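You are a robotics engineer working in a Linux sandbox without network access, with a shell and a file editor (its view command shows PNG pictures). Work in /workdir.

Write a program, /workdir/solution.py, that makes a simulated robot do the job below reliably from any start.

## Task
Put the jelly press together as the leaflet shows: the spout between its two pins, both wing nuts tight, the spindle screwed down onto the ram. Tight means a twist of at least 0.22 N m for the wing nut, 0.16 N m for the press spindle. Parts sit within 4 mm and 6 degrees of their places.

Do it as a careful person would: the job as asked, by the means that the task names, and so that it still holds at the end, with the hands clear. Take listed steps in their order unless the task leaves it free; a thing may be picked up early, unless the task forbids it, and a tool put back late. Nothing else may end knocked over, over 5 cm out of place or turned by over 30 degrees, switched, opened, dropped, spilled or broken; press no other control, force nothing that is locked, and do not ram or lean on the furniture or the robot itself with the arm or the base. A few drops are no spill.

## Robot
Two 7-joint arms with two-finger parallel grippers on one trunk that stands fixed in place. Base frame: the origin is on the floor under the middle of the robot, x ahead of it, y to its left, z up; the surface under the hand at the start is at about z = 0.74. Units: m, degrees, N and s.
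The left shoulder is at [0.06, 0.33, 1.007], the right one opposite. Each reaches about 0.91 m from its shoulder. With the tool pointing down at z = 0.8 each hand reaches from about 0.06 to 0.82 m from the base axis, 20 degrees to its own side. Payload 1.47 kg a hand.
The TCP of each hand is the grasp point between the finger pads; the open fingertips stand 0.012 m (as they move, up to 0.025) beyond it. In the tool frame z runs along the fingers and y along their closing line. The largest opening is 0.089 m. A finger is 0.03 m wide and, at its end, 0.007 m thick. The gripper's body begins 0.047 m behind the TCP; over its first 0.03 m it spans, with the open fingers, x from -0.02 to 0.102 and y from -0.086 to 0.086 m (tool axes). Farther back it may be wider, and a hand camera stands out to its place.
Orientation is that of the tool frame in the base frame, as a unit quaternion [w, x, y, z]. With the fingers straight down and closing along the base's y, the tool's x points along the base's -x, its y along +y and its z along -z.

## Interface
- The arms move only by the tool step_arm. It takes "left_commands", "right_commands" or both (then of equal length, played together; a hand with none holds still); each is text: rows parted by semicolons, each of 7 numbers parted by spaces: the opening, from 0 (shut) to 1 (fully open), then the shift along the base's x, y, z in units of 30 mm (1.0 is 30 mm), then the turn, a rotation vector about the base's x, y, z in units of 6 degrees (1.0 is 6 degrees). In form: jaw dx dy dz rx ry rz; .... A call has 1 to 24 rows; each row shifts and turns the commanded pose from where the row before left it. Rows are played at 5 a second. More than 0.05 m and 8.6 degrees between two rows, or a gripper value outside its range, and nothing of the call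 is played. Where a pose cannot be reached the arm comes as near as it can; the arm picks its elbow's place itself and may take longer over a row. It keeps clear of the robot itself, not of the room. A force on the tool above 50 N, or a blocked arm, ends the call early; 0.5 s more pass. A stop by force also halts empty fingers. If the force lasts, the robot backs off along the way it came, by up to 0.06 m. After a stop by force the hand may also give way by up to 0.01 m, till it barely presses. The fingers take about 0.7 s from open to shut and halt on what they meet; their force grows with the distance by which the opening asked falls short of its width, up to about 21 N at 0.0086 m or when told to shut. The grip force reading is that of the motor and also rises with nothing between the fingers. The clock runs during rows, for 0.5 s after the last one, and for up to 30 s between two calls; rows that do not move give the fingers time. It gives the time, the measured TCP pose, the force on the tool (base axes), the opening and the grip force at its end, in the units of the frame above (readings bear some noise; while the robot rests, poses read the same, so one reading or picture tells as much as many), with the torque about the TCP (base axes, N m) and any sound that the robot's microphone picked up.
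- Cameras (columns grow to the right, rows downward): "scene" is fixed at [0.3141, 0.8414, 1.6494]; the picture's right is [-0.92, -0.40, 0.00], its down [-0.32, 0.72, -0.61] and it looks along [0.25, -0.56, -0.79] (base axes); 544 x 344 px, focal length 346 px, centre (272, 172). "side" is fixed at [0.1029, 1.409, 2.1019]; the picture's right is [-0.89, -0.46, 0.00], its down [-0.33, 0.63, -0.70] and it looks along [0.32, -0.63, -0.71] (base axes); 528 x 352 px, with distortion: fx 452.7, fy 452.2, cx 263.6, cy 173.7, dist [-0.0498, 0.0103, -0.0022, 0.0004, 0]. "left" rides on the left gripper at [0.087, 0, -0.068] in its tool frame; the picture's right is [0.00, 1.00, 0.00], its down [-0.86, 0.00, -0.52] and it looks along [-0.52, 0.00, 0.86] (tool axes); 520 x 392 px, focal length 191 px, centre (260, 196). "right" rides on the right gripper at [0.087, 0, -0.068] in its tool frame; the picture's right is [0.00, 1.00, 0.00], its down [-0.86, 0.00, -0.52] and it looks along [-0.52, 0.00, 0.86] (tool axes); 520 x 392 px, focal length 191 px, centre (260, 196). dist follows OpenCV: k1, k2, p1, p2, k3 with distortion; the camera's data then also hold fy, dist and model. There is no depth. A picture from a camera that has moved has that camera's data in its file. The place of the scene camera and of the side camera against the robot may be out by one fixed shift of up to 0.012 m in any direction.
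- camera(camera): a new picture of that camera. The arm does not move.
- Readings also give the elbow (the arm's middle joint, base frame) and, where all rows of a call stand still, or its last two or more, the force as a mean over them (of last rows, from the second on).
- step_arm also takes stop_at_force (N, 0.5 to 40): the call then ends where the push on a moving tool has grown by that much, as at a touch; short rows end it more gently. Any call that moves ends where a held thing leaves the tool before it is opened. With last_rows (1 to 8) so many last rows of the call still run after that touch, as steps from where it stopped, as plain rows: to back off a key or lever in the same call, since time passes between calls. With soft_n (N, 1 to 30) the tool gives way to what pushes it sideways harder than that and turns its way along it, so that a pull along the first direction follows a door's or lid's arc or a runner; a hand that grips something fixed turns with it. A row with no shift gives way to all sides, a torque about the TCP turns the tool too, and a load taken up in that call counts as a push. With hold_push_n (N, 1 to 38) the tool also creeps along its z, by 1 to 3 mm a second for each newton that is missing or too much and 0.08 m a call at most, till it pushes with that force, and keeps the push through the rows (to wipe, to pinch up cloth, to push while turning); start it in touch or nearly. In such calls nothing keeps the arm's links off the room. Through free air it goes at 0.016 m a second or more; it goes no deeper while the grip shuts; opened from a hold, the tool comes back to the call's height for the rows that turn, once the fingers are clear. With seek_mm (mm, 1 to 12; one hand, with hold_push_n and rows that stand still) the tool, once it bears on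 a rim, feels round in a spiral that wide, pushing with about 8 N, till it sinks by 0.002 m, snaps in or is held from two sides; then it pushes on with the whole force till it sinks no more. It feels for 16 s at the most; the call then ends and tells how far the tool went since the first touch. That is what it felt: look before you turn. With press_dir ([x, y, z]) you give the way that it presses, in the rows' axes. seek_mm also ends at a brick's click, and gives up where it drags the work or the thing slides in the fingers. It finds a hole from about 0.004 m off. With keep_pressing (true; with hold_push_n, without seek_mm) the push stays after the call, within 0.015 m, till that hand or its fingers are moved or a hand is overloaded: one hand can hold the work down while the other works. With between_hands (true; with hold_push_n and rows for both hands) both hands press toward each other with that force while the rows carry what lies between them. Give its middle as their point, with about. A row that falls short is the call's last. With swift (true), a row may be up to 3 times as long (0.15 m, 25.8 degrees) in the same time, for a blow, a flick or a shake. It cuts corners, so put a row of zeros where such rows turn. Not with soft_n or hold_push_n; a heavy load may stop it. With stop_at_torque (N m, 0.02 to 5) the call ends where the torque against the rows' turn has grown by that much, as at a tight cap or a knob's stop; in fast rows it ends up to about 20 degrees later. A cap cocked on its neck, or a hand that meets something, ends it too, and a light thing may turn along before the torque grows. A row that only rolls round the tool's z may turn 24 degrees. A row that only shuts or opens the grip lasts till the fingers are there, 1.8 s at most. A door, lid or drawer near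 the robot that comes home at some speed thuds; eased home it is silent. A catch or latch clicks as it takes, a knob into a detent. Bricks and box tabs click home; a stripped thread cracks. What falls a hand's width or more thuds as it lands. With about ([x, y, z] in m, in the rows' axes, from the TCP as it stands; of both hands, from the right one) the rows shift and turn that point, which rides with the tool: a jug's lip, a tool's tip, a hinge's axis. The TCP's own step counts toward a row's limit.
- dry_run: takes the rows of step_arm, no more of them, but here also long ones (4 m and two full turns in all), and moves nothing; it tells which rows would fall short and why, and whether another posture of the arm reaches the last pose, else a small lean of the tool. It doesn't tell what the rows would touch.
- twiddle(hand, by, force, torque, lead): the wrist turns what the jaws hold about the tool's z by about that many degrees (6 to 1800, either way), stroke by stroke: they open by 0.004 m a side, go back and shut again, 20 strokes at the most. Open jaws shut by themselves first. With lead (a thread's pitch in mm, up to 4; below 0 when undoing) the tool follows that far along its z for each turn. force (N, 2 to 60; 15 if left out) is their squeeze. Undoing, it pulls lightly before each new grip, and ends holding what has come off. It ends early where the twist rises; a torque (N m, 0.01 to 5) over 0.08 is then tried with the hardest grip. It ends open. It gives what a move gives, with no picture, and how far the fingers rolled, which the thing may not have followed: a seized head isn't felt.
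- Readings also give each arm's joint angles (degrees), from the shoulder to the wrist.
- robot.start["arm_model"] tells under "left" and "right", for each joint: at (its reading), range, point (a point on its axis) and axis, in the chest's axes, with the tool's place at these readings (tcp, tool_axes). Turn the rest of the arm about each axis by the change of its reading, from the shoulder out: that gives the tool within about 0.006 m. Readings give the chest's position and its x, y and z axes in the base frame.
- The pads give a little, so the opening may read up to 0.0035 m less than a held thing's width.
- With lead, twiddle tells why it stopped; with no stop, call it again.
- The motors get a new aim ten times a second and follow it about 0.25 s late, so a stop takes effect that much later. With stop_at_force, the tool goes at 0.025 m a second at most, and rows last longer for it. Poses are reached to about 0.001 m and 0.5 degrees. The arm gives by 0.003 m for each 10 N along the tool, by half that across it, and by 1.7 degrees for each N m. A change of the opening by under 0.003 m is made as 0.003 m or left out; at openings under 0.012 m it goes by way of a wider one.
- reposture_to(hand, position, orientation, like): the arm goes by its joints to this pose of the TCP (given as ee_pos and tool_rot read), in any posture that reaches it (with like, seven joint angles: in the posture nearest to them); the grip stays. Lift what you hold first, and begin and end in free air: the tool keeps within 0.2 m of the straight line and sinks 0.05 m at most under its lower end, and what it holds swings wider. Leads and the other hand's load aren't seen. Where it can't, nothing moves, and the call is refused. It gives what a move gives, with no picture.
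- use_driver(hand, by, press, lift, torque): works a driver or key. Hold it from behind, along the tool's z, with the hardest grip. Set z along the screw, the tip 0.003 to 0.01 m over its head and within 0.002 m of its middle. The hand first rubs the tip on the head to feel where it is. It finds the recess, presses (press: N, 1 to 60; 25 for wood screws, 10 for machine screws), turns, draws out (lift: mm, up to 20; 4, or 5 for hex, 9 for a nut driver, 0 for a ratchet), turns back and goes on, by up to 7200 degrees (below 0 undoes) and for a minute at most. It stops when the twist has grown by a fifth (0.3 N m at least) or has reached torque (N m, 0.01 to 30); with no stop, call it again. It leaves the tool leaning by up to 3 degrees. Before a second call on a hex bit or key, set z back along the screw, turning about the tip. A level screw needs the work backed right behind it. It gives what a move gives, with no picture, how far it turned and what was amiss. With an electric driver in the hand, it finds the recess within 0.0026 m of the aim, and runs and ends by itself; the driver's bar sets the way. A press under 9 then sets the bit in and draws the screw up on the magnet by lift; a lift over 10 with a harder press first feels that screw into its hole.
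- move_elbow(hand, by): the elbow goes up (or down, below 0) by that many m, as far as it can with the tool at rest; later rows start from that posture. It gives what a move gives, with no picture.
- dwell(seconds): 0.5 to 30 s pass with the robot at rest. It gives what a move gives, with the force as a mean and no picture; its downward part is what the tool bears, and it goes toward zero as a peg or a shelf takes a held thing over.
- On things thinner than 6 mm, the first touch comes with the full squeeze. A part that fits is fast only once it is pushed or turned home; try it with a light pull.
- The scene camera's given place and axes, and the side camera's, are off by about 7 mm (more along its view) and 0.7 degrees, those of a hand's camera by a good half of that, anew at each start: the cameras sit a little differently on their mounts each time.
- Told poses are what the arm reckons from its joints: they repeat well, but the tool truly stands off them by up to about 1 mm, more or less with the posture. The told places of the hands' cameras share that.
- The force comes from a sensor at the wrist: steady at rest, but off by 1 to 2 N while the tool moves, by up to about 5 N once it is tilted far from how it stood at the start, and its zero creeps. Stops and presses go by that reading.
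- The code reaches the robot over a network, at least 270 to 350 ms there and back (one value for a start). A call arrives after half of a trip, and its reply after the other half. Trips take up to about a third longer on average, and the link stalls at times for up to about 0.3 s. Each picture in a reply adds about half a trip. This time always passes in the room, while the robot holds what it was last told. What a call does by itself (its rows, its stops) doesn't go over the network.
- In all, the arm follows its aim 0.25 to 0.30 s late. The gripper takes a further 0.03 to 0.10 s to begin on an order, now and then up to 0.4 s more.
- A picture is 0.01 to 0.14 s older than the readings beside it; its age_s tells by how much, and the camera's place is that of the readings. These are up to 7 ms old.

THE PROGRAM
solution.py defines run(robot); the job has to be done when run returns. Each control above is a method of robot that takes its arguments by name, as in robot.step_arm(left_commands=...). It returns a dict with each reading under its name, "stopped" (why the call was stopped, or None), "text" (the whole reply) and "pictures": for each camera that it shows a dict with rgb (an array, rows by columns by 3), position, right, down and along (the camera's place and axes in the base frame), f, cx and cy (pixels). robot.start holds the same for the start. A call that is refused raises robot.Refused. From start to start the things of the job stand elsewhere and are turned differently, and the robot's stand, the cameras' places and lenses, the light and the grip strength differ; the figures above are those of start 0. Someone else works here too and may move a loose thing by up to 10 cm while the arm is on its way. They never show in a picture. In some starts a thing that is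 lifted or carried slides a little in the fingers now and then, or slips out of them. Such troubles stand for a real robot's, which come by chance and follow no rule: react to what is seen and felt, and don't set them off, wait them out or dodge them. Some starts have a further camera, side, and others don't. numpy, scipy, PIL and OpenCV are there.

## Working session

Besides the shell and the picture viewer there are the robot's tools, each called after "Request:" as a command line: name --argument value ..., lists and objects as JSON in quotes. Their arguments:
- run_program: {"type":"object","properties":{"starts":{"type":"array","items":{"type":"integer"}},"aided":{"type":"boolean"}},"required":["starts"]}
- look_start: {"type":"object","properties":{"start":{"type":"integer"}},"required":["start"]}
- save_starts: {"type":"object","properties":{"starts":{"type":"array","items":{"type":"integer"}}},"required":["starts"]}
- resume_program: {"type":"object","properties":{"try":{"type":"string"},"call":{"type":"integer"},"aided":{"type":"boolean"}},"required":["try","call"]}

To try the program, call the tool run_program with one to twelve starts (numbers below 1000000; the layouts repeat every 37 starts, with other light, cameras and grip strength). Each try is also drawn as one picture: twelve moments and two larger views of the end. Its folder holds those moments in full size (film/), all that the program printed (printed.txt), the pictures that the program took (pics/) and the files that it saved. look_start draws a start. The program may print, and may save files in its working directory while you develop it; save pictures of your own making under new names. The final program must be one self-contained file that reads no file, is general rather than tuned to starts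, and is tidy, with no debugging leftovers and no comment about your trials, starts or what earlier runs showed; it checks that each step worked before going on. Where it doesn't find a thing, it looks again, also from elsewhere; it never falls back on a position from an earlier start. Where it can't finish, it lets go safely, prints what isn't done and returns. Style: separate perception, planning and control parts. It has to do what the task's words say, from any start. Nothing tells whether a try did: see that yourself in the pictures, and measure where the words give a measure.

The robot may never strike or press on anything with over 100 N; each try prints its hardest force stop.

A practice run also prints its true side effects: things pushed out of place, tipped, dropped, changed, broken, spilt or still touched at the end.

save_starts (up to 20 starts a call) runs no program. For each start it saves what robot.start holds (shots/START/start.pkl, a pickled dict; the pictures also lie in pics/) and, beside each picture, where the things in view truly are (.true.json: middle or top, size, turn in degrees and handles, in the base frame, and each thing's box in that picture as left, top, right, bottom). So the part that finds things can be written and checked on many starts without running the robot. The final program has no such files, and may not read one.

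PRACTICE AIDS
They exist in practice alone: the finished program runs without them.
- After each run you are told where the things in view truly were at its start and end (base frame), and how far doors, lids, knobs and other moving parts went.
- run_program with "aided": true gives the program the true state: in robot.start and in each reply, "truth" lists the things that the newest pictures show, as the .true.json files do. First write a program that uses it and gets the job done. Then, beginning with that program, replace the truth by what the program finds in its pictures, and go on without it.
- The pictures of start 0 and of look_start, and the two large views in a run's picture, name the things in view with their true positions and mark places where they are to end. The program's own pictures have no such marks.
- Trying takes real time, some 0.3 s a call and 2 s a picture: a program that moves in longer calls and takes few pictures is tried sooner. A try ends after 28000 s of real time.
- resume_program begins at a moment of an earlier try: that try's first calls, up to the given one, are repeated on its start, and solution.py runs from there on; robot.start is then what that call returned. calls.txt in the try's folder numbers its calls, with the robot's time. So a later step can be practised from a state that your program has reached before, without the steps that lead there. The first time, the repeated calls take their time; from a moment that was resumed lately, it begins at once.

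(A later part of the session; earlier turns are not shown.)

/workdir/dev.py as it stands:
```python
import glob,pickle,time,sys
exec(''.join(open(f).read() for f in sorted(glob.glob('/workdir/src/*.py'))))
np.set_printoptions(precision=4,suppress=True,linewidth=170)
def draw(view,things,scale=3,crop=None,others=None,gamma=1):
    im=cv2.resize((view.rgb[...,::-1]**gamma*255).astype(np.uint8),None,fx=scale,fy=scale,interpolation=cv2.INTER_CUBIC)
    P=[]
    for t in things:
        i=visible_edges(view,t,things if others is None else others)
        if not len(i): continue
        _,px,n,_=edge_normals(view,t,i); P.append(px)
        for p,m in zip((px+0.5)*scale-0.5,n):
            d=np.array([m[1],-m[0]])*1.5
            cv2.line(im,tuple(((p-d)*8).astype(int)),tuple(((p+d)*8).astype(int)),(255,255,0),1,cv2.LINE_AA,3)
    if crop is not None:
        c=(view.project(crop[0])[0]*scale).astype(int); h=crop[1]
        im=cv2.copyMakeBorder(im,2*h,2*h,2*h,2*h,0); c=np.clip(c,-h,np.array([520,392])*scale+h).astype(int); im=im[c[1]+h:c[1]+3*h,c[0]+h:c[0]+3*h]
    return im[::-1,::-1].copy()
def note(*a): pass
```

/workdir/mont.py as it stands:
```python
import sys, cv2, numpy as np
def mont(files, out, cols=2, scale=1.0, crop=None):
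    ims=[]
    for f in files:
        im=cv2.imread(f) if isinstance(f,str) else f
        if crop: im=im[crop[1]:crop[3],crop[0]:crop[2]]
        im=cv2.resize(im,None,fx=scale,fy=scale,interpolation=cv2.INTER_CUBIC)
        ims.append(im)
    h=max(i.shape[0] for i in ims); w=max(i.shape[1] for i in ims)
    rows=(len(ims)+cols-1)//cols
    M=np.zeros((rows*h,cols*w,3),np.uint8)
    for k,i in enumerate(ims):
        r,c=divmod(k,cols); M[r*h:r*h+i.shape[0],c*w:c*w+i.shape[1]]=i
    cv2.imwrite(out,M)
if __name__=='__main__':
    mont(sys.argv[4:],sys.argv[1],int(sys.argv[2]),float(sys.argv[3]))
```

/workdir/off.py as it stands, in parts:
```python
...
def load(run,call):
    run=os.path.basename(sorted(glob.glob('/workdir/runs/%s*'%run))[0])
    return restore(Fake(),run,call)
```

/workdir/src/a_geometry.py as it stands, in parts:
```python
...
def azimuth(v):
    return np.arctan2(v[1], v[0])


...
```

```bash
cd /workdir; cat src/e_search.py; cat lg.sh ctx.sh sm.sh show.py; ls runs | tail -8
```

```text
# =============================================================================================
# Perception: searching for parts
# =============================================================================================

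# How many there are of a kind; its paints; how many turns about its z leave it the same (0 if it
# is round); the turns in which it rests on a flat top; the least merit at which it is believed.
Kind = namedtuple("Kind", "count paints symmetry rests least")
UPRIGHT = np.zeros(3)
KINDS = {
    "stand": Kind(1, ("green",), 1, (UPRIGHT,), 0.25),
    "yoke": Kind(1, ("green",), 2, (UPRIGHT,), 0.25),
    "ring": Kind(1, ("grey", "black"), 9, (UPRIGHT,), 0.25),
    "rack": Kind(1, ("walnut",), 2, (UPRIGHT,), 0.25),
    "board": Kind(1, ("walnut",), 1, (UPRIGHT,), 0.25),
    "hoop": Kind(1, ("red",), 9, (UPRIGHT,), 0.25),
    "pan": Kind(1, ("white",), 1, (UPRIGHT,), 0.17),
    "stave": Kind(9, ("oak",), 2, (UPRIGHT, X * 90 * DEG, Y * 90 * DEG), 0.37),
    "ram": Kind(1, ("walnut", "oak"), 0, (UPRIGHT, X * 111 * DEG), 0.25),
    "spindle": Kind(1, ("black", "grey"), 6, (X * 90 * DEG,), 0.25),
    "washer": Kind(2, ("white", "grey"), 0, (UPRIGHT,), 0.45),
    "nut": Kind(2, ("speck",), 2, (UPRIGHT, X * 98 * DEG), 0.36),
}
SPINDLE_SEAT = shift(95 * MM, 0, 11 * MM)     # in the frame of the board


def bears(thing):
    """Whether other things may lie on a thing."""
    return thing.kind in ("rack", "board") or (thing.fitted and thing.kind in ("stand", "pan", "ring"))


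def resting(shape, vector):
    """The pose in which a turned body rests on z = 0 with its middle over the origin."""
    pose = turn(vector)
    x, y, _ = carry(pose, shape.middle)
    return shift(-x, -y, -carry(pose, shape.corners)[:, 2].min()) @ pose if norm(vector) else pose


def rests_of(thing):
    """The poses in which a thing rests on z = 0, each with the like side up that is nearest up."""
    count = KINDS[thing.kind].symmetry or 72
    return [max((resting(thing.shape, vector) @ turn(Z * 2 * np.pi * k / count)
                 for k in range(count)), key=lambda rest: rest[2, :3] @ thing.pose[2, :3])
            for vector in KINDS[thing.kind].rests]


def best_views(views, point, count):
    showing = [view for view in views if view.shows(point + 0.02 * np.array([X, Y, -X, -Y])).any()]
    return sorted(showing, key=lambda view: norm(view.eye - point))[:count]


def evidence(views, images, masks, cells, levels, cell):
    """For a stack of level grids, the mean over the views of what they show at each cell."""
    sums = np.zeros((levels, *cells.shape[:2], 2), np.float32)
    for view, image, mask in zip(views, images, masks):
        pair = np.dstack([image, np.ones_like(image)]) * (mask == 0)[..., None]
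        weight = (view.project(cells)[1] > 0.05) * (0.4 / norm(cells - view.eye)) ** 2
        weight = np.repeat(weight[..., None], 2, -1).astype(np.float32)
        lens = np.array([[view.focal, 0, view.centre[0]], [0, view.focal, view.centre[1]],
                         [0, 0, 1]]) @ view.pose[:3, :3].T
        for level in range(levels):
            plane = np.c_[cell * Y, cell * X, cells[0, 0] + level * cell * Z - view.eye]
            sums[level] += weight * cv2.warpPerspective(
                pair, lens @ plane, cells.shape[1::-1],
                flags=cv2.INTER_LINEAR | cv2.WARP_INVERSE_MAP)
    return sums[..., 0] / (sums[..., 1] + 0.3)


def probes_of(thing, cell):
    """Points just inside a thing's edges, which count for it, and beside it, which count against."""
    shape = thing.shape
    outward = unit(shape.edges.first + shape.edges.second)
    inner, outer = (shape.edges.points + k * outward for k in (-0.6 * cell, 1.6 * cell))
    inner = carry(thing.pose, inner[shape.distance(inner) < 0.3 * MM])
    outer = carry(thing.pose, outer[shape.distance(outer) > cell])
    outer = outer[thing.entry(outer + 0.2 * Z, outer - 0.2 * Z) == 1]
    count = int(np.clip(shape.radius / MM * 1.5, 50, 200))
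    inner, outer = (p[np.linspace(0, len(p) - 1, count).astype(int)] for p in (inner, outer))
    return np.vstack([inner, outer]), np.repeat([1, -0.7], count).astype(np.float32) / count


def likely_poses(kind, views, known, region):
    """Poses within a convex region at which the kind's paints fill its model, best first."""
    shape, (count, paints, symmetry, rests, _) = SHAPES[kind], KINDS[kind]
    cell = 4 * MM if shape.radius > 0.03 else 2.5 * MM
    cells = grid(region.min(0) - shape.radius - 0.04, region.max(0) + shape.radius + 0.04, cell)
    masked = [thing for thing in known if not bears(thing) or KINDS[thing.kind].paints[0] in paints]
    top = 0.02 + max(carry(resting(shape, vector), shape.corners)[:, 2].max() for vector in rests)
    images = (np.maximum(view.paint(paints), 0.3 * (kind != "nut") * (1 - view.paint(["table"])))
              for view in views)
    volume = evidence(views, images, [view.covered(masked) | view.hand for view in views],
                      cells, int(top / cell) + 2, cell)
    inside = depth_inside(region, cells) > 0
    nearest = ndimage.distance_transform_edt((volume.max(0) < 0.35) | ~inside) * cell
    hollow = max(shape.distance(shape.middle[None])[0], 0)
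    middles = np.argwhere(inside & (nearest < hollow + 3 * cell))
    if not len(middles):
        return []
    feet = cells[tuple(middles.T)]
    feet[:, 2] = ground_under(known, feet)
    strides = np.array(volume.strides)[[1, 2, 0]] // volume.itemsize
    starts = np.c_[middles, np.round((feet[:, 2] - TABLE) / cell)].astype(int) @ strides
    found = []
    for vector in rests:
        rest = resting(shape, vector)
        probes, weights = probes_of(Thing(kind, rest), cell)
        period = 2 * np.pi / (1 if norm(vector) else symmetry or np.inf)
        steps = max(1, int(np.ceil(period / min(20 * DEG, 1.6 * cell / shape.radius))))
        for k in range(steps):
            spin = turn(Z * period * k / steps)
            spots = np.round(carry(spin, probes) / cell).astype(int)
            spots[:, 2] = np.clip(spots[:, 2], 0, len(volume) - 1)
            scores = sum(weight * volume.take(starts + offset, mode="clip")
                         for weight, offset in zip(weights, spots @ strides))
            for _ in range(count + 6):
                i = scores.argmax()
                if scores[i] < 0.08:
                    break
                found.append((scores[i], shift(*feet[i]) @ spin @ rest))
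                scores[np.abs(middles - middles[i]).max(1) * cell < 0.016] = 0
    return [pose for _, pose in sorted(found, key=lambda pair: -pair[0])]


@lru_cache(maxsize=None)
def all_turns(kind, step=15 * DEG):
    """Rotations that cover every way in which a part may have come to lie."""
    turns, period = [], 2 * np.pi / (KINDS[kind].symmetry or np.inf)
    most_tilt = np.pi if norm(KINDS[kind].rests[-1]) else np.pi / 2
    for tilt in np.arange(0, most_tilt + step / 2, step):
        bearings, rolls = (max(1, round(arc / step)) for arc in (2 * np.pi * np.sin(tilt), period))
        turns += [turn(heading(2 * np.pi * i / bearings) * tilt) @ turn(Z * period * k / rolls)
                  for i in range(bearings) for k in range(rolls)]
    return np.array(turns)


def edge_maps(view, pixels, size, hidden, bins):
    """For some directions, how strong an edge runs across each near some pixels of a size."""
    smooth = cv2.GaussianBlur(view.rgb, (0, 0), max(0.6, 0.25 * size))
    light = (0.15 + smooth.mean(-1, keepdims=True)) * 4 / max(1, 0.4 * size)
    dx, dy = (cv2.Sobel(smooth, cv2.CV_32F, k, 1 - k) / light for k in (1, 0))
    angles = np.arange(bins, dtype=np.float32) * np.float32(np.pi / bins)
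    across = np.array([norm(np.cos(angle) * dx + np.sin(angle) * dy) for angle in angles])
    strength = np.maximum(across - np.roll(across, bins // 2, 0), 0) ** 2
    strength = np.where(hidden, np.float32(0.15), strength / (strength + np.float32(0.06)))
    return np.array([view.sample(cv2.GaussianBlur(each, (0, 0), 0.6 * size), pixels)
                     for each in strength])


def tumbled_poses(kind, views, known, centre, count, half=16, reach=8, bins=8):
    """Poses near a centre, turned any way, at which the model's edges best meet the pictures'."""
    shape, turns = SHAPES[kind], all_turns(kind)
    cell, side = shape.radius / (half - 2), 2 * half + 1
    some = np.linspace(0, len(shape.edges.points) - 1, 400).astype(int)
    edges = Edges(*(column[some] for column in shape.edges))
    points, along, first, second = (
        (vectors @ turns[:, :3, :3].transpose(0, 2, 1)).astype(np.float32)
        for vectors in (edges.points - shape.middle, *edges[1:4]))
    offsets = box(*[range(-reach, reach + 1)] * 3) / MM
    offsets = cell * offsets[norm(offsets) < reach]
    scores = np.zeros((len(turns), len(offsets)), np.float32)
    for view in views:
        middle, slopes = view.project(centre)[0], view.slopes(centre[None])[0]
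        size = cell * np.linalg.norm(slopes, 2)
        facing = [np.sum(n * (view.eye - centre - points), -1) > 0 for n in (first, second)]
        shown = np.nonzero((facing[0] != facing[1]) | (facing[0] & edges.sharp))
        spots = (view.project(centre + points[shown])[0] - middle) / size
        spots = np.clip(spots.round().astype(int) + half, 0, side - 1)
        way = along[shown] @ slopes.T
        way = np.round(np.arctan2(way[:, 0], -way[:, 1]) * bins / np.pi).astype(int) % bins
        templates = sparse.csr_matrix(
            (1 / np.bincount(shown[0])[shown[0]], (shown[0], (way * side + spots[:, 0]) * side + spots[:, 1])),
            (len(turns), bins * side ** 2), np.float32)
        span = (-half - reach, -half - reach), (half + reach + 1, half + reach + 1)
        before = [thing for thing in known if not bears(thing)
                  and norm(thing.middle - view.eye) < norm(centre - view.eye) - shape.radius]
        maps = edge_maps(view, middle + size * grid(*span, 1)[..., :2], size,
                         view.covered(before) | view.hand, bins)
        windows = np.lib.stride_tricks.sliding_window_view(maps, (2 * reach + 1,) * 2, (1, 2))
        shifts = np.round(offsets @ slopes.T / size).astype(int) + reach
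        scores += (templates @ windows.reshape(bins * side ** 2, -1))[:, shifts @ (2 * reach + 1, 1)]
    poses = []
    for i in np.argsort(-scores.max(1))[:20 * count]:
        pose = shift(*centre + offsets[scores[i].argmax()]) @ turns[i] @ shift(*-shape.middle)
        if len(poses) < count and all(apart(pose, other)[1] > 20 * DEG for other in poses):
            poses.append(pose)
    return poses


def paint_share(thing, views, others):
    """The share of the thing's expected surface that shows its paints."""
    faces, normals = (column[:300] for column in thing.shape.faces)
    points, normals = carry(thing.pose, faces), normals @ thing.pose[:3, :3].T
    marks = [np.zeros(3)]
    for view in views:
        front = points[np.sum(unit(view.eye - points) * normals, 1) > 0.3]
        shown = front[view.shows(front, [other for other in others if other is not thing])]
        marks.append(view.paint(KINDS[thing.kind].paints, view.project(shown)[0]))
    return np.concatenate(marks).mean()


def exposure(thing, views, others):
    """The largest share of a thing that any one of the views would show."""
    points = carry(thing.pose, thing.shape.faces.points[:60])
    others = [other for other in others if other is not thing]
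    return max((view.shows(points, others).mean() for view in views
                if norm(view.eye - thing.middle) < 0.35 + 6 * thing.shape.radius), default=0)


def merit(thing, views, others):
    return edge_support(thing, views, others)[0] * np.sqrt(paint_share(thing, views, others))


def lying(thing):
    return tilt_of(thing.pose) > 5 * DEG


def freedom(thing):
    """How a loose thing may be moved in a fit to pictures from several sides."""
    if lying(thing):
        return LOOSE
    return (FLAT if KINDS[thing.kind].symmetry else ROUND) + UPWARD * (thing.pose[2, 3] > TABLE + MM)


def hovering(thing, others):
    """How far a thing is believed to be over what lies under it."""
    cloud = thing.cloud[::max(1, len(thing.shape.cloud) // 600)]
    near = [other for other in others if other is not thing and other.kind != "clutter"
            and norm(other.middle - thing.middle) < other.shape.radius + thing.shape.radius + 0.2]
    starts, ends = cloud + 4 * MM * Z, cloud * (1, 1, 0) + (TABLE - 0.01) * Z
    shares = np.min([np.ones(len(cloud))] + [other.entry(starts, ends) for other in near], 0)
    gaps = np.minimum(shares * (starts - ends)[:, 2] - 4 * MM, cloud[:, 2] - TABLE)
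    return gaps[shares > 0].min(initial=1)


def settle(thing, others):
    """Bring a tumbled thing into a rest that it is close to, and down on what is under it."""
    for rest in rests_of(thing):
        up = thing.pose[:3, :3] @ rest[2, :3]
        if up[2] > np.cos(min(2.5 * MM / thing.shape.radius, 6 * DEG)):
            thing.pose = turned_about(thing.middle, np.cross(up, Z)) @ thing.pose
    gap = hovering(thing, others)
    if abs(gap) < 3.5 * MM:
        thing.pose = raised(thing.pose, -gap)


def set_down(thing):
    """The pose on the table into which a thing falls that is let go close to one of its rests."""
    rest = max(rests_of(thing), key=lambda rest: rest[2, :3] @ thing.pose[2, :3])
    return place(*thing.middle[:2], TABLE, yaw_of(thing.pose @ inverse(rest))) @ rest


def overlap(first, second):
    if norm(first.middle - second.middle) > first.shape.radius + second.shape.radius:
        return False
    points = carry(inverse(second.pose) @ first.pose, first.shape.faces.points[:60])
    near, share = (-1.5 * MM, 0.08) if bears(second) or second.fitted else (1.5 * MM, 0.25)
    return np.mean(second.shape.distance(points) < near) > share


def best_fit(rivals, views, others, spread=None, reaches=(4, 2.8, 2, 1.4, 1, 1)):
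    """Of some rival beliefs, each fitted to the pictures, the one with most merit; and that."""
    for rival in rivals:
        fit([rival], [freedom(rival) if spread is None else spread], views, others, reaches)
    return max(((rival, merit(rival, views, others)) for rival in rivals), key=lambda pair: pair[1])


def polish(thing, views, others):
    """Refit a thing from nearby poses for as long as that helps; tell its merit."""
    symmetry, extent = KINDS[thing.kind].symmetry, norm(thing.shape.corners[:, :2]).max()
    slide, swing = min(0.012, extent / 4), min(0.012 / extent, 15 * DEG)
    moves = [shift(*way * slide) for way in (X, -X, Y, -Y)]
    if thing.shape.high[0] > 2 * thing.shape.high[1]:
        moves += [shift(2.2 * slide), shift(-2.2 * slide)]
    moves += [turn(Z * angle) for angle in (swing, -swing, np.pi)[:(0, 3, 2)[min(symmetry, 2)]]]
    views, others = best_views(views, thing.middle, 6), [o for o in others if o is not thing]
    best, tried = -1, [np.eye(4)]
    for _ in range(1 if lying(thing) else 4):
        rival, value = best_fit([thing.moved(thing.pose @ move) for move in tried], views, others,
                                reaches=(2.8, 2, 1.4, 1, 1))
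        if value < best + 0.01:
            break
        best, thing.pose, tried = value, rival.pose, moves
    return best


def identify(rivals, views, others, may_tumble):
    """What best explains the pictures round some rival beliefs, and its merit."""
    kind, least = rivals[0].kind, KINDS[rivals[0].kind].least
    views = best_views(views, rivals[0].middle, 6)
    best, value = best_fit(rivals, views, others)
    if 0.5 * least < value < 0.55:
        value = polish(best, views, others)
    if may_tumble and views and (lying(best) or value < least + 0.15):
        centre = best.middle if value > least else rivals[0].middle
        tumbled = [Thing(kind, pose) for pose in tumbled_poses(kind, views[:4], others, centre, 3)]
        other, more = best_fit(tumbled, views, others, LOOSE / 2, (2.8, 2.8, 2, 2, 1.4, 1.4, 1, 1))
        if more > value + 0.02 and abs(hovering(other, others)) < 6 * MM:
            best, value = other, more
    settle(best, others)
    return best, value * min(1, exposure(best, views, others) / 0.6) ** 2


def search(kind, views, known, region, wanted, hints=(), may_tumble=True):
    """The likeliest further things of a kind, each fitted to the pictures, with their merits."""
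    shape, least, found = SHAPES[kind], KINDS[kind].least, []
    poses = [*hints] + [board.pose @ SPINDLE_SEAT @ turn(Z * k * 30 * DEG) for board in known
                        for k in (0, 1) if (board.kind, kind) == ("board", "spindle")]
    poses += likely_poses(kind, views, known, region)
    distinct = (9 if KINDS[kind].symmetry == 9 else 25) * DEG
    for _ in range(wanted + len(hints) + (10 if shape.radius < 0.03 else 6)):
        if not poses or sum(value > least + 0.1 for _, value in found) >= wanted:
            break
        middle = carry(poses[0], shape.middle)
        near = [norm(carry(pose, shape.middle) - middle) < 0.02 for pose in poses]
        rivals = []
        for pose in itertools.compress(poses, near):
            if len(rivals) < 5 and all(apart(pose, other.pose)[1] > distinct for other in rivals):
                rivals.append(Thing(kind, pose))
        others = known + [thing for thing, value in found if value > least]
        best, value = identify(rivals, views, others, may_tumble)
        poses = [pose for pose, gone in zip(poses, near)
                 if not gone and not (value > least and overlap(Thing(kind, pose), best))]
        twins = [pair for pair in found if pair[1] < value and overlap(best, pair[0])]
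        if not any(overlap(best, other) for other in others if other not in dict(twins)):
            found = [pair for pair in found if pair not in twins] + [(best, value)]
    return sorted(found, key=lambda pair: -pair[1])
#!/bin/bash
# lg.sh run from to
awk -v a=$2 -v b=$3 '{n=substr($1,2)+0} n>=a && n<=b' $(ls -d /workdir/runs/$1* | head -1)/log.txt | sed 's/ [0-9]*s\]/]/; s/  */ /g; s/\[ /[/g' | cut -c1-${4:-170}
#!/bin/bash
# ctx.sh run pattern before after [nth] [width] [filter-out]
n=$(grep -E "$2" $(ls -d /workdir/runs/$1* | head -1)/log.txt | sed -n "${5:-1}p" | sed 's/\[\([0-9]*\) .*/\1/')
/workdir/lg.sh $1 $((n-$3)) $((n+$4)) 400 | grep -vE "relaxed|CHECKP${7:+|$7}" | sed "s/{'stop_at_force': \([0-9]*\)}/s\1/; s/stopped in row \([0-9]*\).*/STOP\1/; s/, / /g" | python3 -c "
import sys,re
for l in sys.stdin: print(re.sub(r'(\d\.\d\d)\d+',r'\1',l.rstrip()).replace('-0. ','0 ').replace('0. ','0 ')[:${6:-125}])"
#!/bin/bash
# sm.sh run [pattern]
for r in /workdir/runs/$1*; do echo "== $(basename $r) $(tail -1 $r/calls.txt)"; grep -E "${2:-SEATED|LOST|TROUBLE|MOVED|NOT CONF|RELAY|found nut}" $r/log.txt | sed 's/ [0-9]*s\]/]/; s/  */ /g; s/\[ /[/g' | python3 -c "
import sys,re
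for l in sys.stdin: print(re.sub(r'(\d\.\d\d)\d+',r'\1',l.rstrip())[:${3:-120}])"; done
"""show.py run call[,call..] [scale] [crop half px] [kind]: the program's pictures with the beliefs at the next look overlaid"""
from dev import *
from mont import mont
import os
def getview(run,c):
    d='/workdir/runs/'+run; m=pickle.load(open(f'{d}/v_{c}.pkl','rb'))
    L=Lens(); L.error=m['lens']; t=m['told']
    v=View(dict(rgb=cv2.imdecode(m['png'],1)[...,::-1],f=m['focal'],cx=m['centre'][0]+.5,cy=m['centre'][1]+.5,right=t[:3,0],down=t[:3,1],along=t[:3,2],position=t[:3,3]),L,m['opening'])
    return v,[Thing(k,p) for k,p in m.get('after',m['things'])]
if __name__=='__main__':
    run=sys.argv[1]; sc=float(sys.argv[3]) if len(sys.argv)>3 else 1.5; h=int(sys.argv[4]) if len(sys.argv)>4 else 0; ims=[]
    for c in sys.argv[2].split(','):
        v,K=getview(run,int(c.rstrip('r')))
        if v is None: continue
        tip=carry(v.tool,(0,0,float(sys.argv[5]) if len(sys.argv)>5 else 0.04))
        ims.append(draw(v,[] if c.endswith('r') else K,sc,(tip,h) if h else None))
    mont(ims,'v/a.png',max(1,min(len(ims),int(1900/ims[0].shape[1]))),1)
035_start194
035_start196
036_start222
036_start223
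036_start229
036_start238
036_start241
036_start255
```

```bash
cd /workdir; ./ctx.sh 036_start241 "TAKE.*hoop" 1 32 1 150
```

```text
[292] . l 9x[0 0 50.4 0 0 0 ] p [623.4 265.4 910.8] F [0.8 0.7 -0.2] T [-0.08 0.12 -0.01] w20.8 g0
[293] confirm stave 0.35 [-0.01 -0.04 0.00] 0.37 [-0.81 -0.22 -0.54] [-0.20 0.13 -0.28]
[293] SEATED stave True [0.01 0.04 0.00] [-0.00 0.00 -0.01]
[293] TAKE left hoop [0.69 -0.01 0.74] tilt 0 lean 0 width 0.00 opening 0.02
[294] . l 10x[45. -222.6 20 -0.1 0 20.4] p [667.9 42.3 930.2] F [0.1 0.6 0.3] T [-0.08 0.02 -0.01] w26.0 g0
[295] confirm hoop 0.46 [-0.4 0.03 0 ] 0.46 [-0.43 0.04 0 ] [0 0 -0.13]
[296] . l 10x[0 0.2 -137.5 -0.1 0.2 0.2] p [668.1 43.5 793. ] F [0.6 -0.2 -0.1] T [0.04 0.08 0.0] w26.0 g0
[297] confirm hoop 0.49 [-0.24 0.07 0 ] 0.49 [-0.25 0.07 0 ] [0 0 0.23]
[298] . l 3x[-0.6 -0.5 -4.7 0.1 -0.3 -0.2] p [667.2 41.9 788.3] F [0.3 0.3 0.1] T [-0.03 0.05 -0.01] w26.0 g0
[299] . l 6x[0.3 1.1 -15.5 -0.2 0.2 0.5] s6 p [668. 43.4 772.5] F [0.1 0.3 0.0] T [-0.03 0.01 0.0] w26.0 g0
[300] . l 3x[0 0 0 0 0 0.] p [668. 43.3 772.7] F [0.5 0.3 0.0] T [-0.04 -0.03 0.0] w4.8 g26
[301] . l 9x[0 0 30 0 0 0.] s15 p [667.8 43.4 803. ] F [0.6 0.6 -1.1] T [-0.03 0.12 -0.01] w4.8 g26
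[302] inhand hoop 0.66 0.70 [-0.7 -0.3 -0.4] [0.3 -0.2 0.2]
[303] . l 22x[20.3 180.8 132.8 -0.3 0 -100.4] p [688.7 224.1 935.8] F [0.6 0.4 -0.6] T [-0.04 0.04 -0.01] w4.8 g26
[304] inhand hoop 0.67 0.68 [0 -0.1 0.2] [0.1 0.1 0 ]
[304] confirm ring 0.61 [0.44 0.29 0.00] 0.61 [0.52 0.28 0.22] [0 0 0.02]
[304] off [0.73 -0.60 45.82] [-0.28 -0.45 0.35]
[305] . l 3x[0.3 0.2 0 0.5 -0.1 -0.4] p [688.8 224.3 935.6] F [0.5 0.8 -1.0] T [-0.09 0.02 0.0] w4.8 g26
[306] . l 4x[0.2 0 -7.4 0 -0.2 0.3] s4 p [689.5 223.8 928.2] F [0.2 0.3 -0.8] T [-0.01 -0.02 0.0] w4.8 g26
[307] inhand hoop 0.65 0.66 [0 0 0.2] [0.2 0 0 ]
[307] confirm ring 0.59 [0.13 -0.00 0.00] 0.60 [0.24 -0.05 0.45] [0 0 0.03]
[307] off [0.43 0.74 38.01] [0.54 -0.08 -0.17]
[308] . l 3x[-0.6 0.4 0 -0.2 0.5 0.2] p [688.5 224.7 928.7] F [0.4 0.4 -0.9] T [-0.03 0.0 -0.01] w4.8 g26
[309] . l 6x[0.4 -0.5 -17.1 -0.1 0.2 -0.2] s4 p [689. 224.5 911. ] F [0.0 0.2 -0.8] T [-0.01 -0.05 0.0] w4.8 g27
[310] inhand hoop 0.65 0.66 [0 0 0.2] [0.1 0 0 ]
[310] confirm ring 0.61 [-0.14 0.04 0.00] 0.61 [-0.13 0.03 0.09 ] [0 0 0.00]
[310] off [-0.51 -0.15 21.27] [-0.16 -0.07 -0.15]
[311] . l 3x[0.2 -0.3 0.9 0.1 -0.1 0.2] s4 p [689.4 223.6 912. ] F [0.4 0.4 -1.1] T [-0.03 0.01 0.0] w4.8 g27
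[312] . l 10x[0 0 -11.7 0 0 0 ] s4 p [689.2 223.8 899.9] F [0.5 0.0 -0.6] T [0.02 0.03 0.0] w4.8 g26
[312] LEFT -0.39
[313] . l 3x[0 0 0 0 0 0.] p [689.4 223.7 900.2] F [0.7 0.1 0.1] T [-0.01 0.11 0.0] w13.9 g0
[314] . l 5x[0 0 18.5 0 0 0 ] p [689.3 224.3 919.1] F [0.5 0.2 -0.2] T [-0.01 0.08 0.0] w13.9 g0
[315] confirm hoop 0.07 [0.03 0.00 0 ] 0.08 [0.15 -0.33 -0.65] [0.02 1.05 -0.14]
[315] SEATED hoop False [0 0 0.] [0 0 0.]
[315] LOST the hoop does not look seated
[316] . l 8x[-51.5 -29.6 61.1 0.1 -0.7 15.1] p [637.7 194.2 979.8] F [0.3 0.0 -0.3] T [0.01 0.05 -0.01] w88.8 g0
[318] . l 16x[-28.3 9.1 -0.1 -0.1 0 -94.8] p [608.8 203.5 980 ] F [0.1 0.1 0.1] T [-0.01 0.02 -0.01] w88.8 g0
[320] . l 7x[0 0 80 0 0 0.] p [609. 203.7 1059.6] F [0.4 0.4 -0.1] T [-0.04 0.06 -0.01] w88.8 g0
[321] . l reposture_to {'position': [0.60 0.20 1.05] 'orientation': [0.00 -0.21 0.97 -0.00] 'like': [12.89 17.14 0.0 80.00 -0.04 82.49 -142.26]} p [60
[322] . l 22x[21.1 18.1 0 0 0 155.7] p [630.2 222.4 1059.3] F [0.6 0.3 -0.3] T [-0.03 0.1 0.0] w88.8 g0
[323] . l 13x[7.5 6.5 -79.3 -0.2 -0.4 59.1] p [637.4 229. 980.3] F [0.4 0.6 0.1] T [-0.08 0.06 0.0] w88.8 g0
[324] recheck stand 0.31 0.33 [0.27 0.42 0 ]
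[324] recheck ring 0.41 0.43 [0.16 -0.43 0.38]
[324] recheck pan 0.37 0.44 [0.91 -0.13 0.67]
[324] recheck stave 0.31 0.38 [-3.49 2.19 0.68]
[324] recheck stave 0.27 0.40 [-2.29 -4.21 -0.24]
[324] recheck stave 0.24 0.33 [0.66 -4.74 -0.13]
[324] recheck stave 0.32 0.39 [1.73 3.59 -0.28 ]
[324] recheck stave 0.21 0.27 [4.33 -0.57 -1.07 ]
[324] recheck stave 0.27 0.36 [2.82 1.28 -0.02]
[324] recheck stave 0.27 0.33 [3.55 -3.27 0.73]
[324] recheck stave 0.31 0.37 [-0.32 0.80 0.03]
[324] recheck stave 0.24 0.36 [-1.85 4.49 -0.01]
[324] found hoop [((0.34) ([0.62 0.20 0.85]) 15) ((0.05) ([0.69 0.23 0.80]) 75)]
[324] TAKE left stave [0.57 0.21 0.82] tilt 0 lean 10 width 0.01 opening 0.03
[325] . l 6x[-61.2 -12.3 0 -9.8 3. 25.9] p [575.5 217. 979.8] F [0.2 0.5 -0.1] T [-0.06 0.02 -0.02] w33.6 g0
```

```bash
cd /workdir; ./ctx.sh 036_start229 "TAKE.*hoop" -9 24 1 150; ./sm.sh 036 "SEATED hoop|SEATED stave" 90 | awk '/==/{print; next} /hoop/{print}'
```

```text
== 036_start222 469 1095.4 s step_arm
[368] SEATED hoop True [-0.53 -0.13 -0.81] [-0.08 0.33 0.03]
== 036_start223 813 1973.4 s reposture_to
[461] SEATED hoop True [-0.14 0.54 -0.45] [-0.27 0.17 0.30]
== 036_start229 882 2124.5 s step_arm
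[411] SEATED hoop True [-0.21 -1.16 -0.09 ] [-0.24 -0.13 0.43]
== 036_start238 1010 2404.7 s reposture_to
[440] SEATED hoop True [0.47 0.18 -0.47] [0.02 -0.2 -0.08]
== 036_start241 501 1331.7 s step_arm
[315] SEATED hoop False [-0. 0. 0.] [0. 0. 0.]
== 036_start255 542 1367.5 s step_arm./ctx.sh: line 4: n--9: arithmetic syntax error in expression (error token is "9")
```

```bash
cd /workdir; python show.py 036_start241 310r,315r,317r,323r 3 100 0.06; ./ctx.sh 036_start229 "SEATED hoop" 5 0 1 150
```

```text
[406] inhand hoop 0.76 0.76 [0.1 0 0.1] [0.2 -0.2 0 ]
[406] confirm ring 0.64 [-0.09 -0.23 0.00] 0.64 [-0.06 -0.22 0.15] [0 0 0.13]
[406] off [-0.34 0.53 22.47] [0.13 -0.34 -0.02]
[407] . l 3x[-0.4 0.6 -0.4 0 -0.4 0 ] s4 p [619.2 383.7 911.6] F [-0.9 -0.3 -1.4] T [0.11 -0.11 0.0] w4.8 g27
[408] . l 10x[0 0 -11.2 0 0 0 ] s4 p [619.9 384.3 900.4] F [-0.7 -0.4 -1.4] T [0.11 -0.11 0.01] w4.8 g27
[408] LEFT 0.02
[409] . l 3x[0 0 0 0 0 0.] p [620 384.3 900.5] F [-0.8 -0.4 -0.6] T [0.06 -0.11 0.0] w14.1 g0
[410] . l 5x[0 0 19.1 0 0 0 ] p [619.9 384. 919.4] F [-0.7 -0.4 -0.7] T [0.07 -0.09 -0.01] w14.1 g0
[411] confirm hoop 0.28 [0.03 0.1 -0.02] 0.47 [0.63 0.98 -0.09] [0.27 0.03 0.43]
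[411] SEATED hoop True [-0.21 -1.16 -0.09 ] [-0.24 -0.13 0.43]
[411] TAKE left ram [0.73 0.78 0.78] tilt 0 lean 35 width 0.03 opening 0.05Traceback (most recent call last):
  File "/workdir/show.py", line 13, in <module>
    v,K=getview(run,int(c.rstrip('r')))
        ~~~~~~~^^^^^^^^^^^^^^^^^^^^^^^^
  File "/workdir/show.py", line 6, in getview
    d='/workdir/runs/'+run; m=pickle.load(open(f'{d}/v_{c}.pkl','rb'))
                                          ~~~~^^^^^^^^^^^^^^^^^^^^^^^
FileNotFoundError: [Errno 2] No such file or directory: '/workdir/runs/036_start241/v_323.pkl'
```

View /workdir/v/a.png

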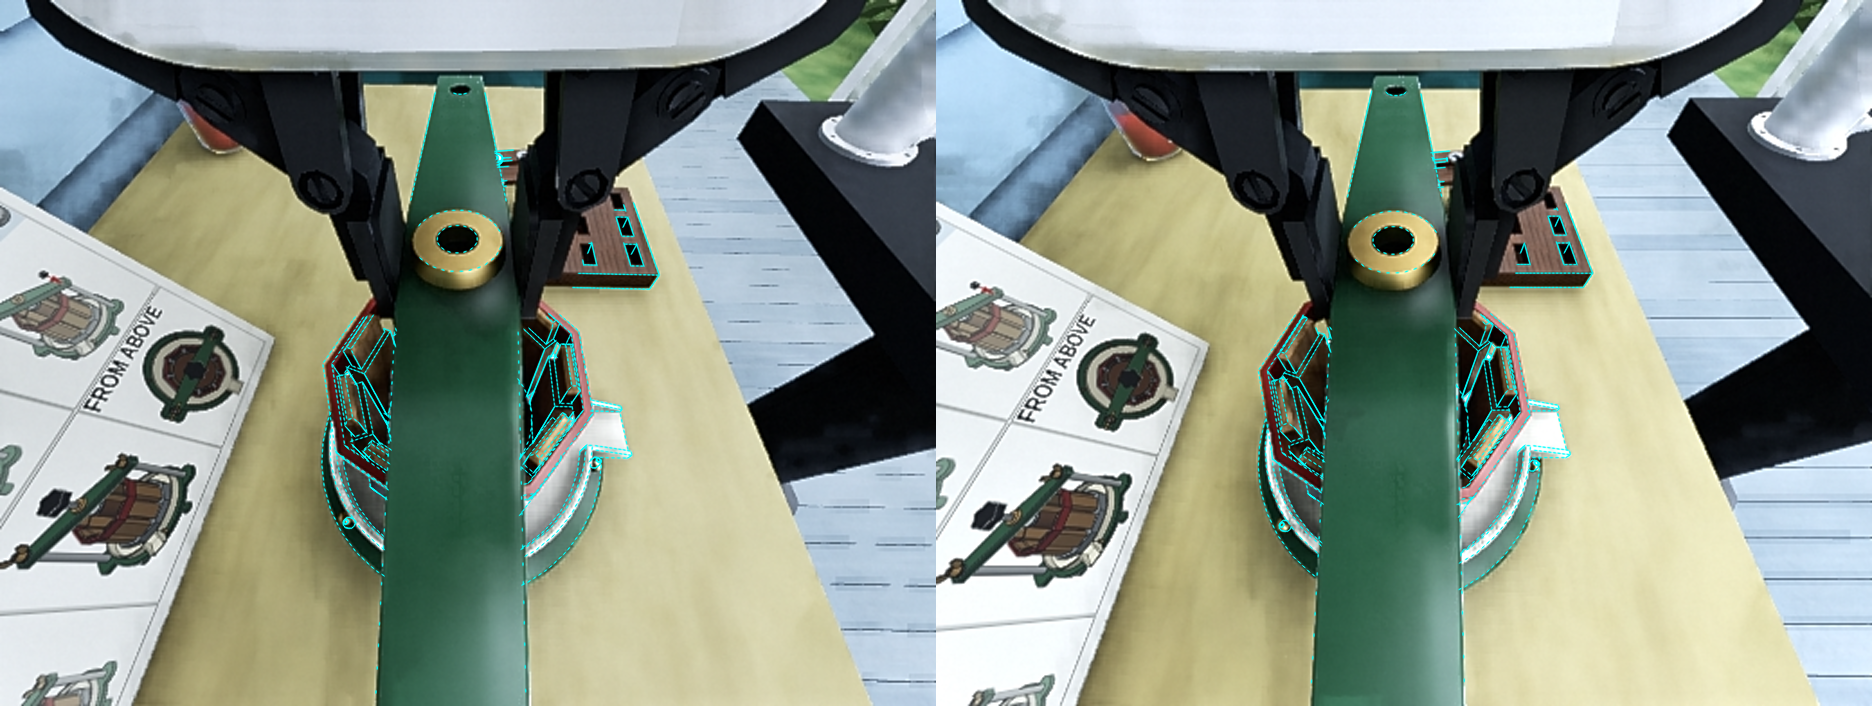

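```bash
cd /workdir; ls runs/036_start241/ | grep -E "v_3[012]" | tr '\n' ' '; python show.py 036_start241 310r,315r,317r,324r 3 78 0.08
```

```text
v_30.pkl v_302.pkl v_304.pkl v_307.pkl v_310.pkl v_315.pkl v_317.pkl v_319.pkl v_32.pkl v_324.pkl v_326.pkl v_328.pkl 
```

View /workdir/v/a.png

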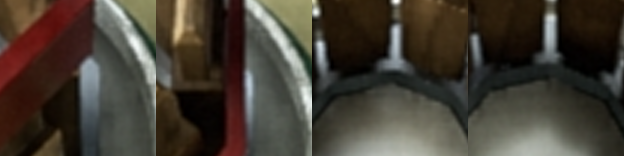

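```bash
cd /workdir; python show.py 036_start241 310r,315r,317r,324r 2.5 235 0.06
```

```text
(no output)
```

View /workdir/v/a.png

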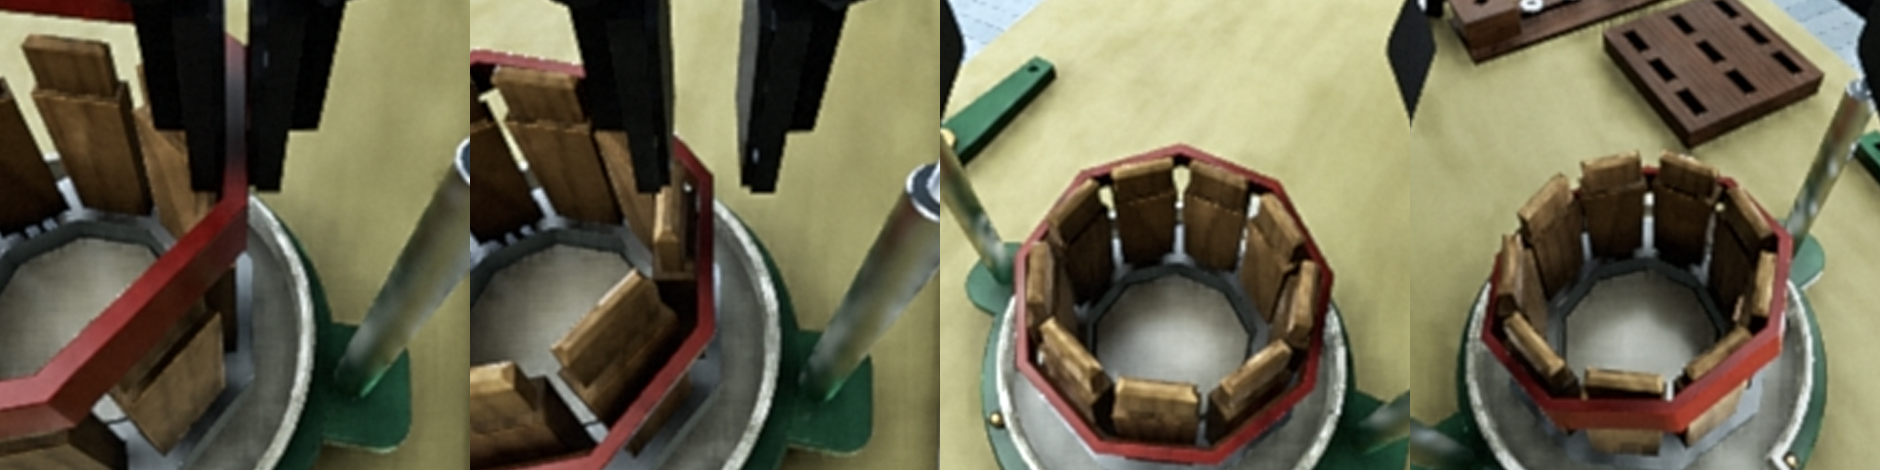

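```bash
cd /workdir; cat off.py dev.py ed.py | head -70; cat > q1.py <<'E'
from dev import *
import glob
for c in (293,324):
    st=pickle.load(open(f'runs/036_start241/ck_{c}.pkl','rb'))
    for k,p,f,s in st['things']:
        if k in('hoop','ring'): print(c,k,p[:3,3].round(4),p[:3,2].round(3), np.degrees(azimuth(p[:3,2])))
        if k=='stave' and c==324: print(k,f,p[:3,3].round(4),p[:3,2].round(3))
E
python q1.py
```

```text
"""offline restore of a checkpoint"""
import os,sys
os.makedirs('/tmp/off',exist_ok=True); os.chdir('/tmp/off')
import glob
exec(''.join(open(f).read() for f in sorted(glob.glob('/workdir/src/*.py')))+open('/workdir/devtail.py').read())
def note(*a): print(" ".join("%.3f" % x if isinstance(x, float) else str(x) for x in a).replace("np.float64", "").replace("array", ""))
class Fake:
    Refused=Exception; start=None
def load(run,call):
    run=os.path.basename(sorted(glob.glob('/workdir/runs/%s*'%run))[0])
    return restore(Fake(),run,call)
import glob,pickle,time,sys
exec(''.join(open(f).read() for f in sorted(glob.glob('/workdir/src/*.py'))))
np.set_printoptions(precision=4,suppress=True,linewidth=170)
def draw(view,things,scale=3,crop=None,others=None,gamma=1):
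    im=cv2.resize((view.rgb[...,::-1]**gamma*255).astype(np.uint8),None,fx=scale,fy=scale,interpolation=cv2.INTER_CUBIC)
    P=[]
    for t in things:
        i=visible_edges(view,t,things if others is None else others)
        if not len(i): continue
        _,px,n,_=edge_normals(view,t,i); P.append(px)
        for p,m in zip((px+0.5)*scale-0.5,n):
            d=np.array([m[1],-m[0]])*1.5
            cv2.line(im,tuple(((p-d)*8).astype(int)),tuple(((p+d)*8).astype(int)),(255,255,0),1,cv2.LINE_AA,3)
    if crop is not None:
        c=(view.project(crop[0])[0]*scale).astype(int); h=crop[1]
        im=cv2.copyMakeBorder(im,2*h,2*h,2*h,2*h,0); c=np.clip(c,-h,np.array([520,392])*scale+h).astype(int); im=im[c[1]+h:c[1]+3*h,c[0]+h:c[0]+3*h]
    return im[::-1,::-1].copy()
def note(*a): pass
def sub(f,a,b,n=1):
    f='/workdir/'+f; s=open(f).read(); assert s.count(a)>=1,(f,a); open(f,'w').write(s.replace(a,b,n))
def between(f,a,b,new):
    f='/workdir/'+f; s=open(f).read(); i=s.index(a); j=s.index(b,i+1) if b else len(s); open(f,'w').write(s[:i]+new+s[j:])
293 ring [0.6283 0.2098 0.776 ] [0. 0. 1.] 0.0
293 hoop [ 0.6945 -0.0138  0.74  ] [0. 0. 1.] 0.0
324 ring [0.6288 0.2101 0.776 ] [0. 0. 1.] 0.0
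stave False [0.6754 0.1878 0.7807] [0. 0. 1.]
stave False [0.6589 0.2516 0.7798] [0. 0. 1.]
stave False [0.6247 0.2609 0.7799] [0. 0. 1.]
stave False [0.6153 0.1598 0.7797] [0. 0. 1.]
stave False [0.5771 0.215  0.7789] [0. 0. 1.]
stave True [0.5826 0.1785 0.78  ] [0. 0. 1.]
stave False [0.5929 0.2462 0.7807] [0. 0. 1.]
stave True [0.6825 0.2246 0.78  ] [0. 0. 1.]
stave False [0.6499 0.1632 0.78  ] [0. 0. 1.]
324 hoop [0.6304 0.2089 0.8447] [ 0.042 -0.26   0.965] -80.8456207358883
```

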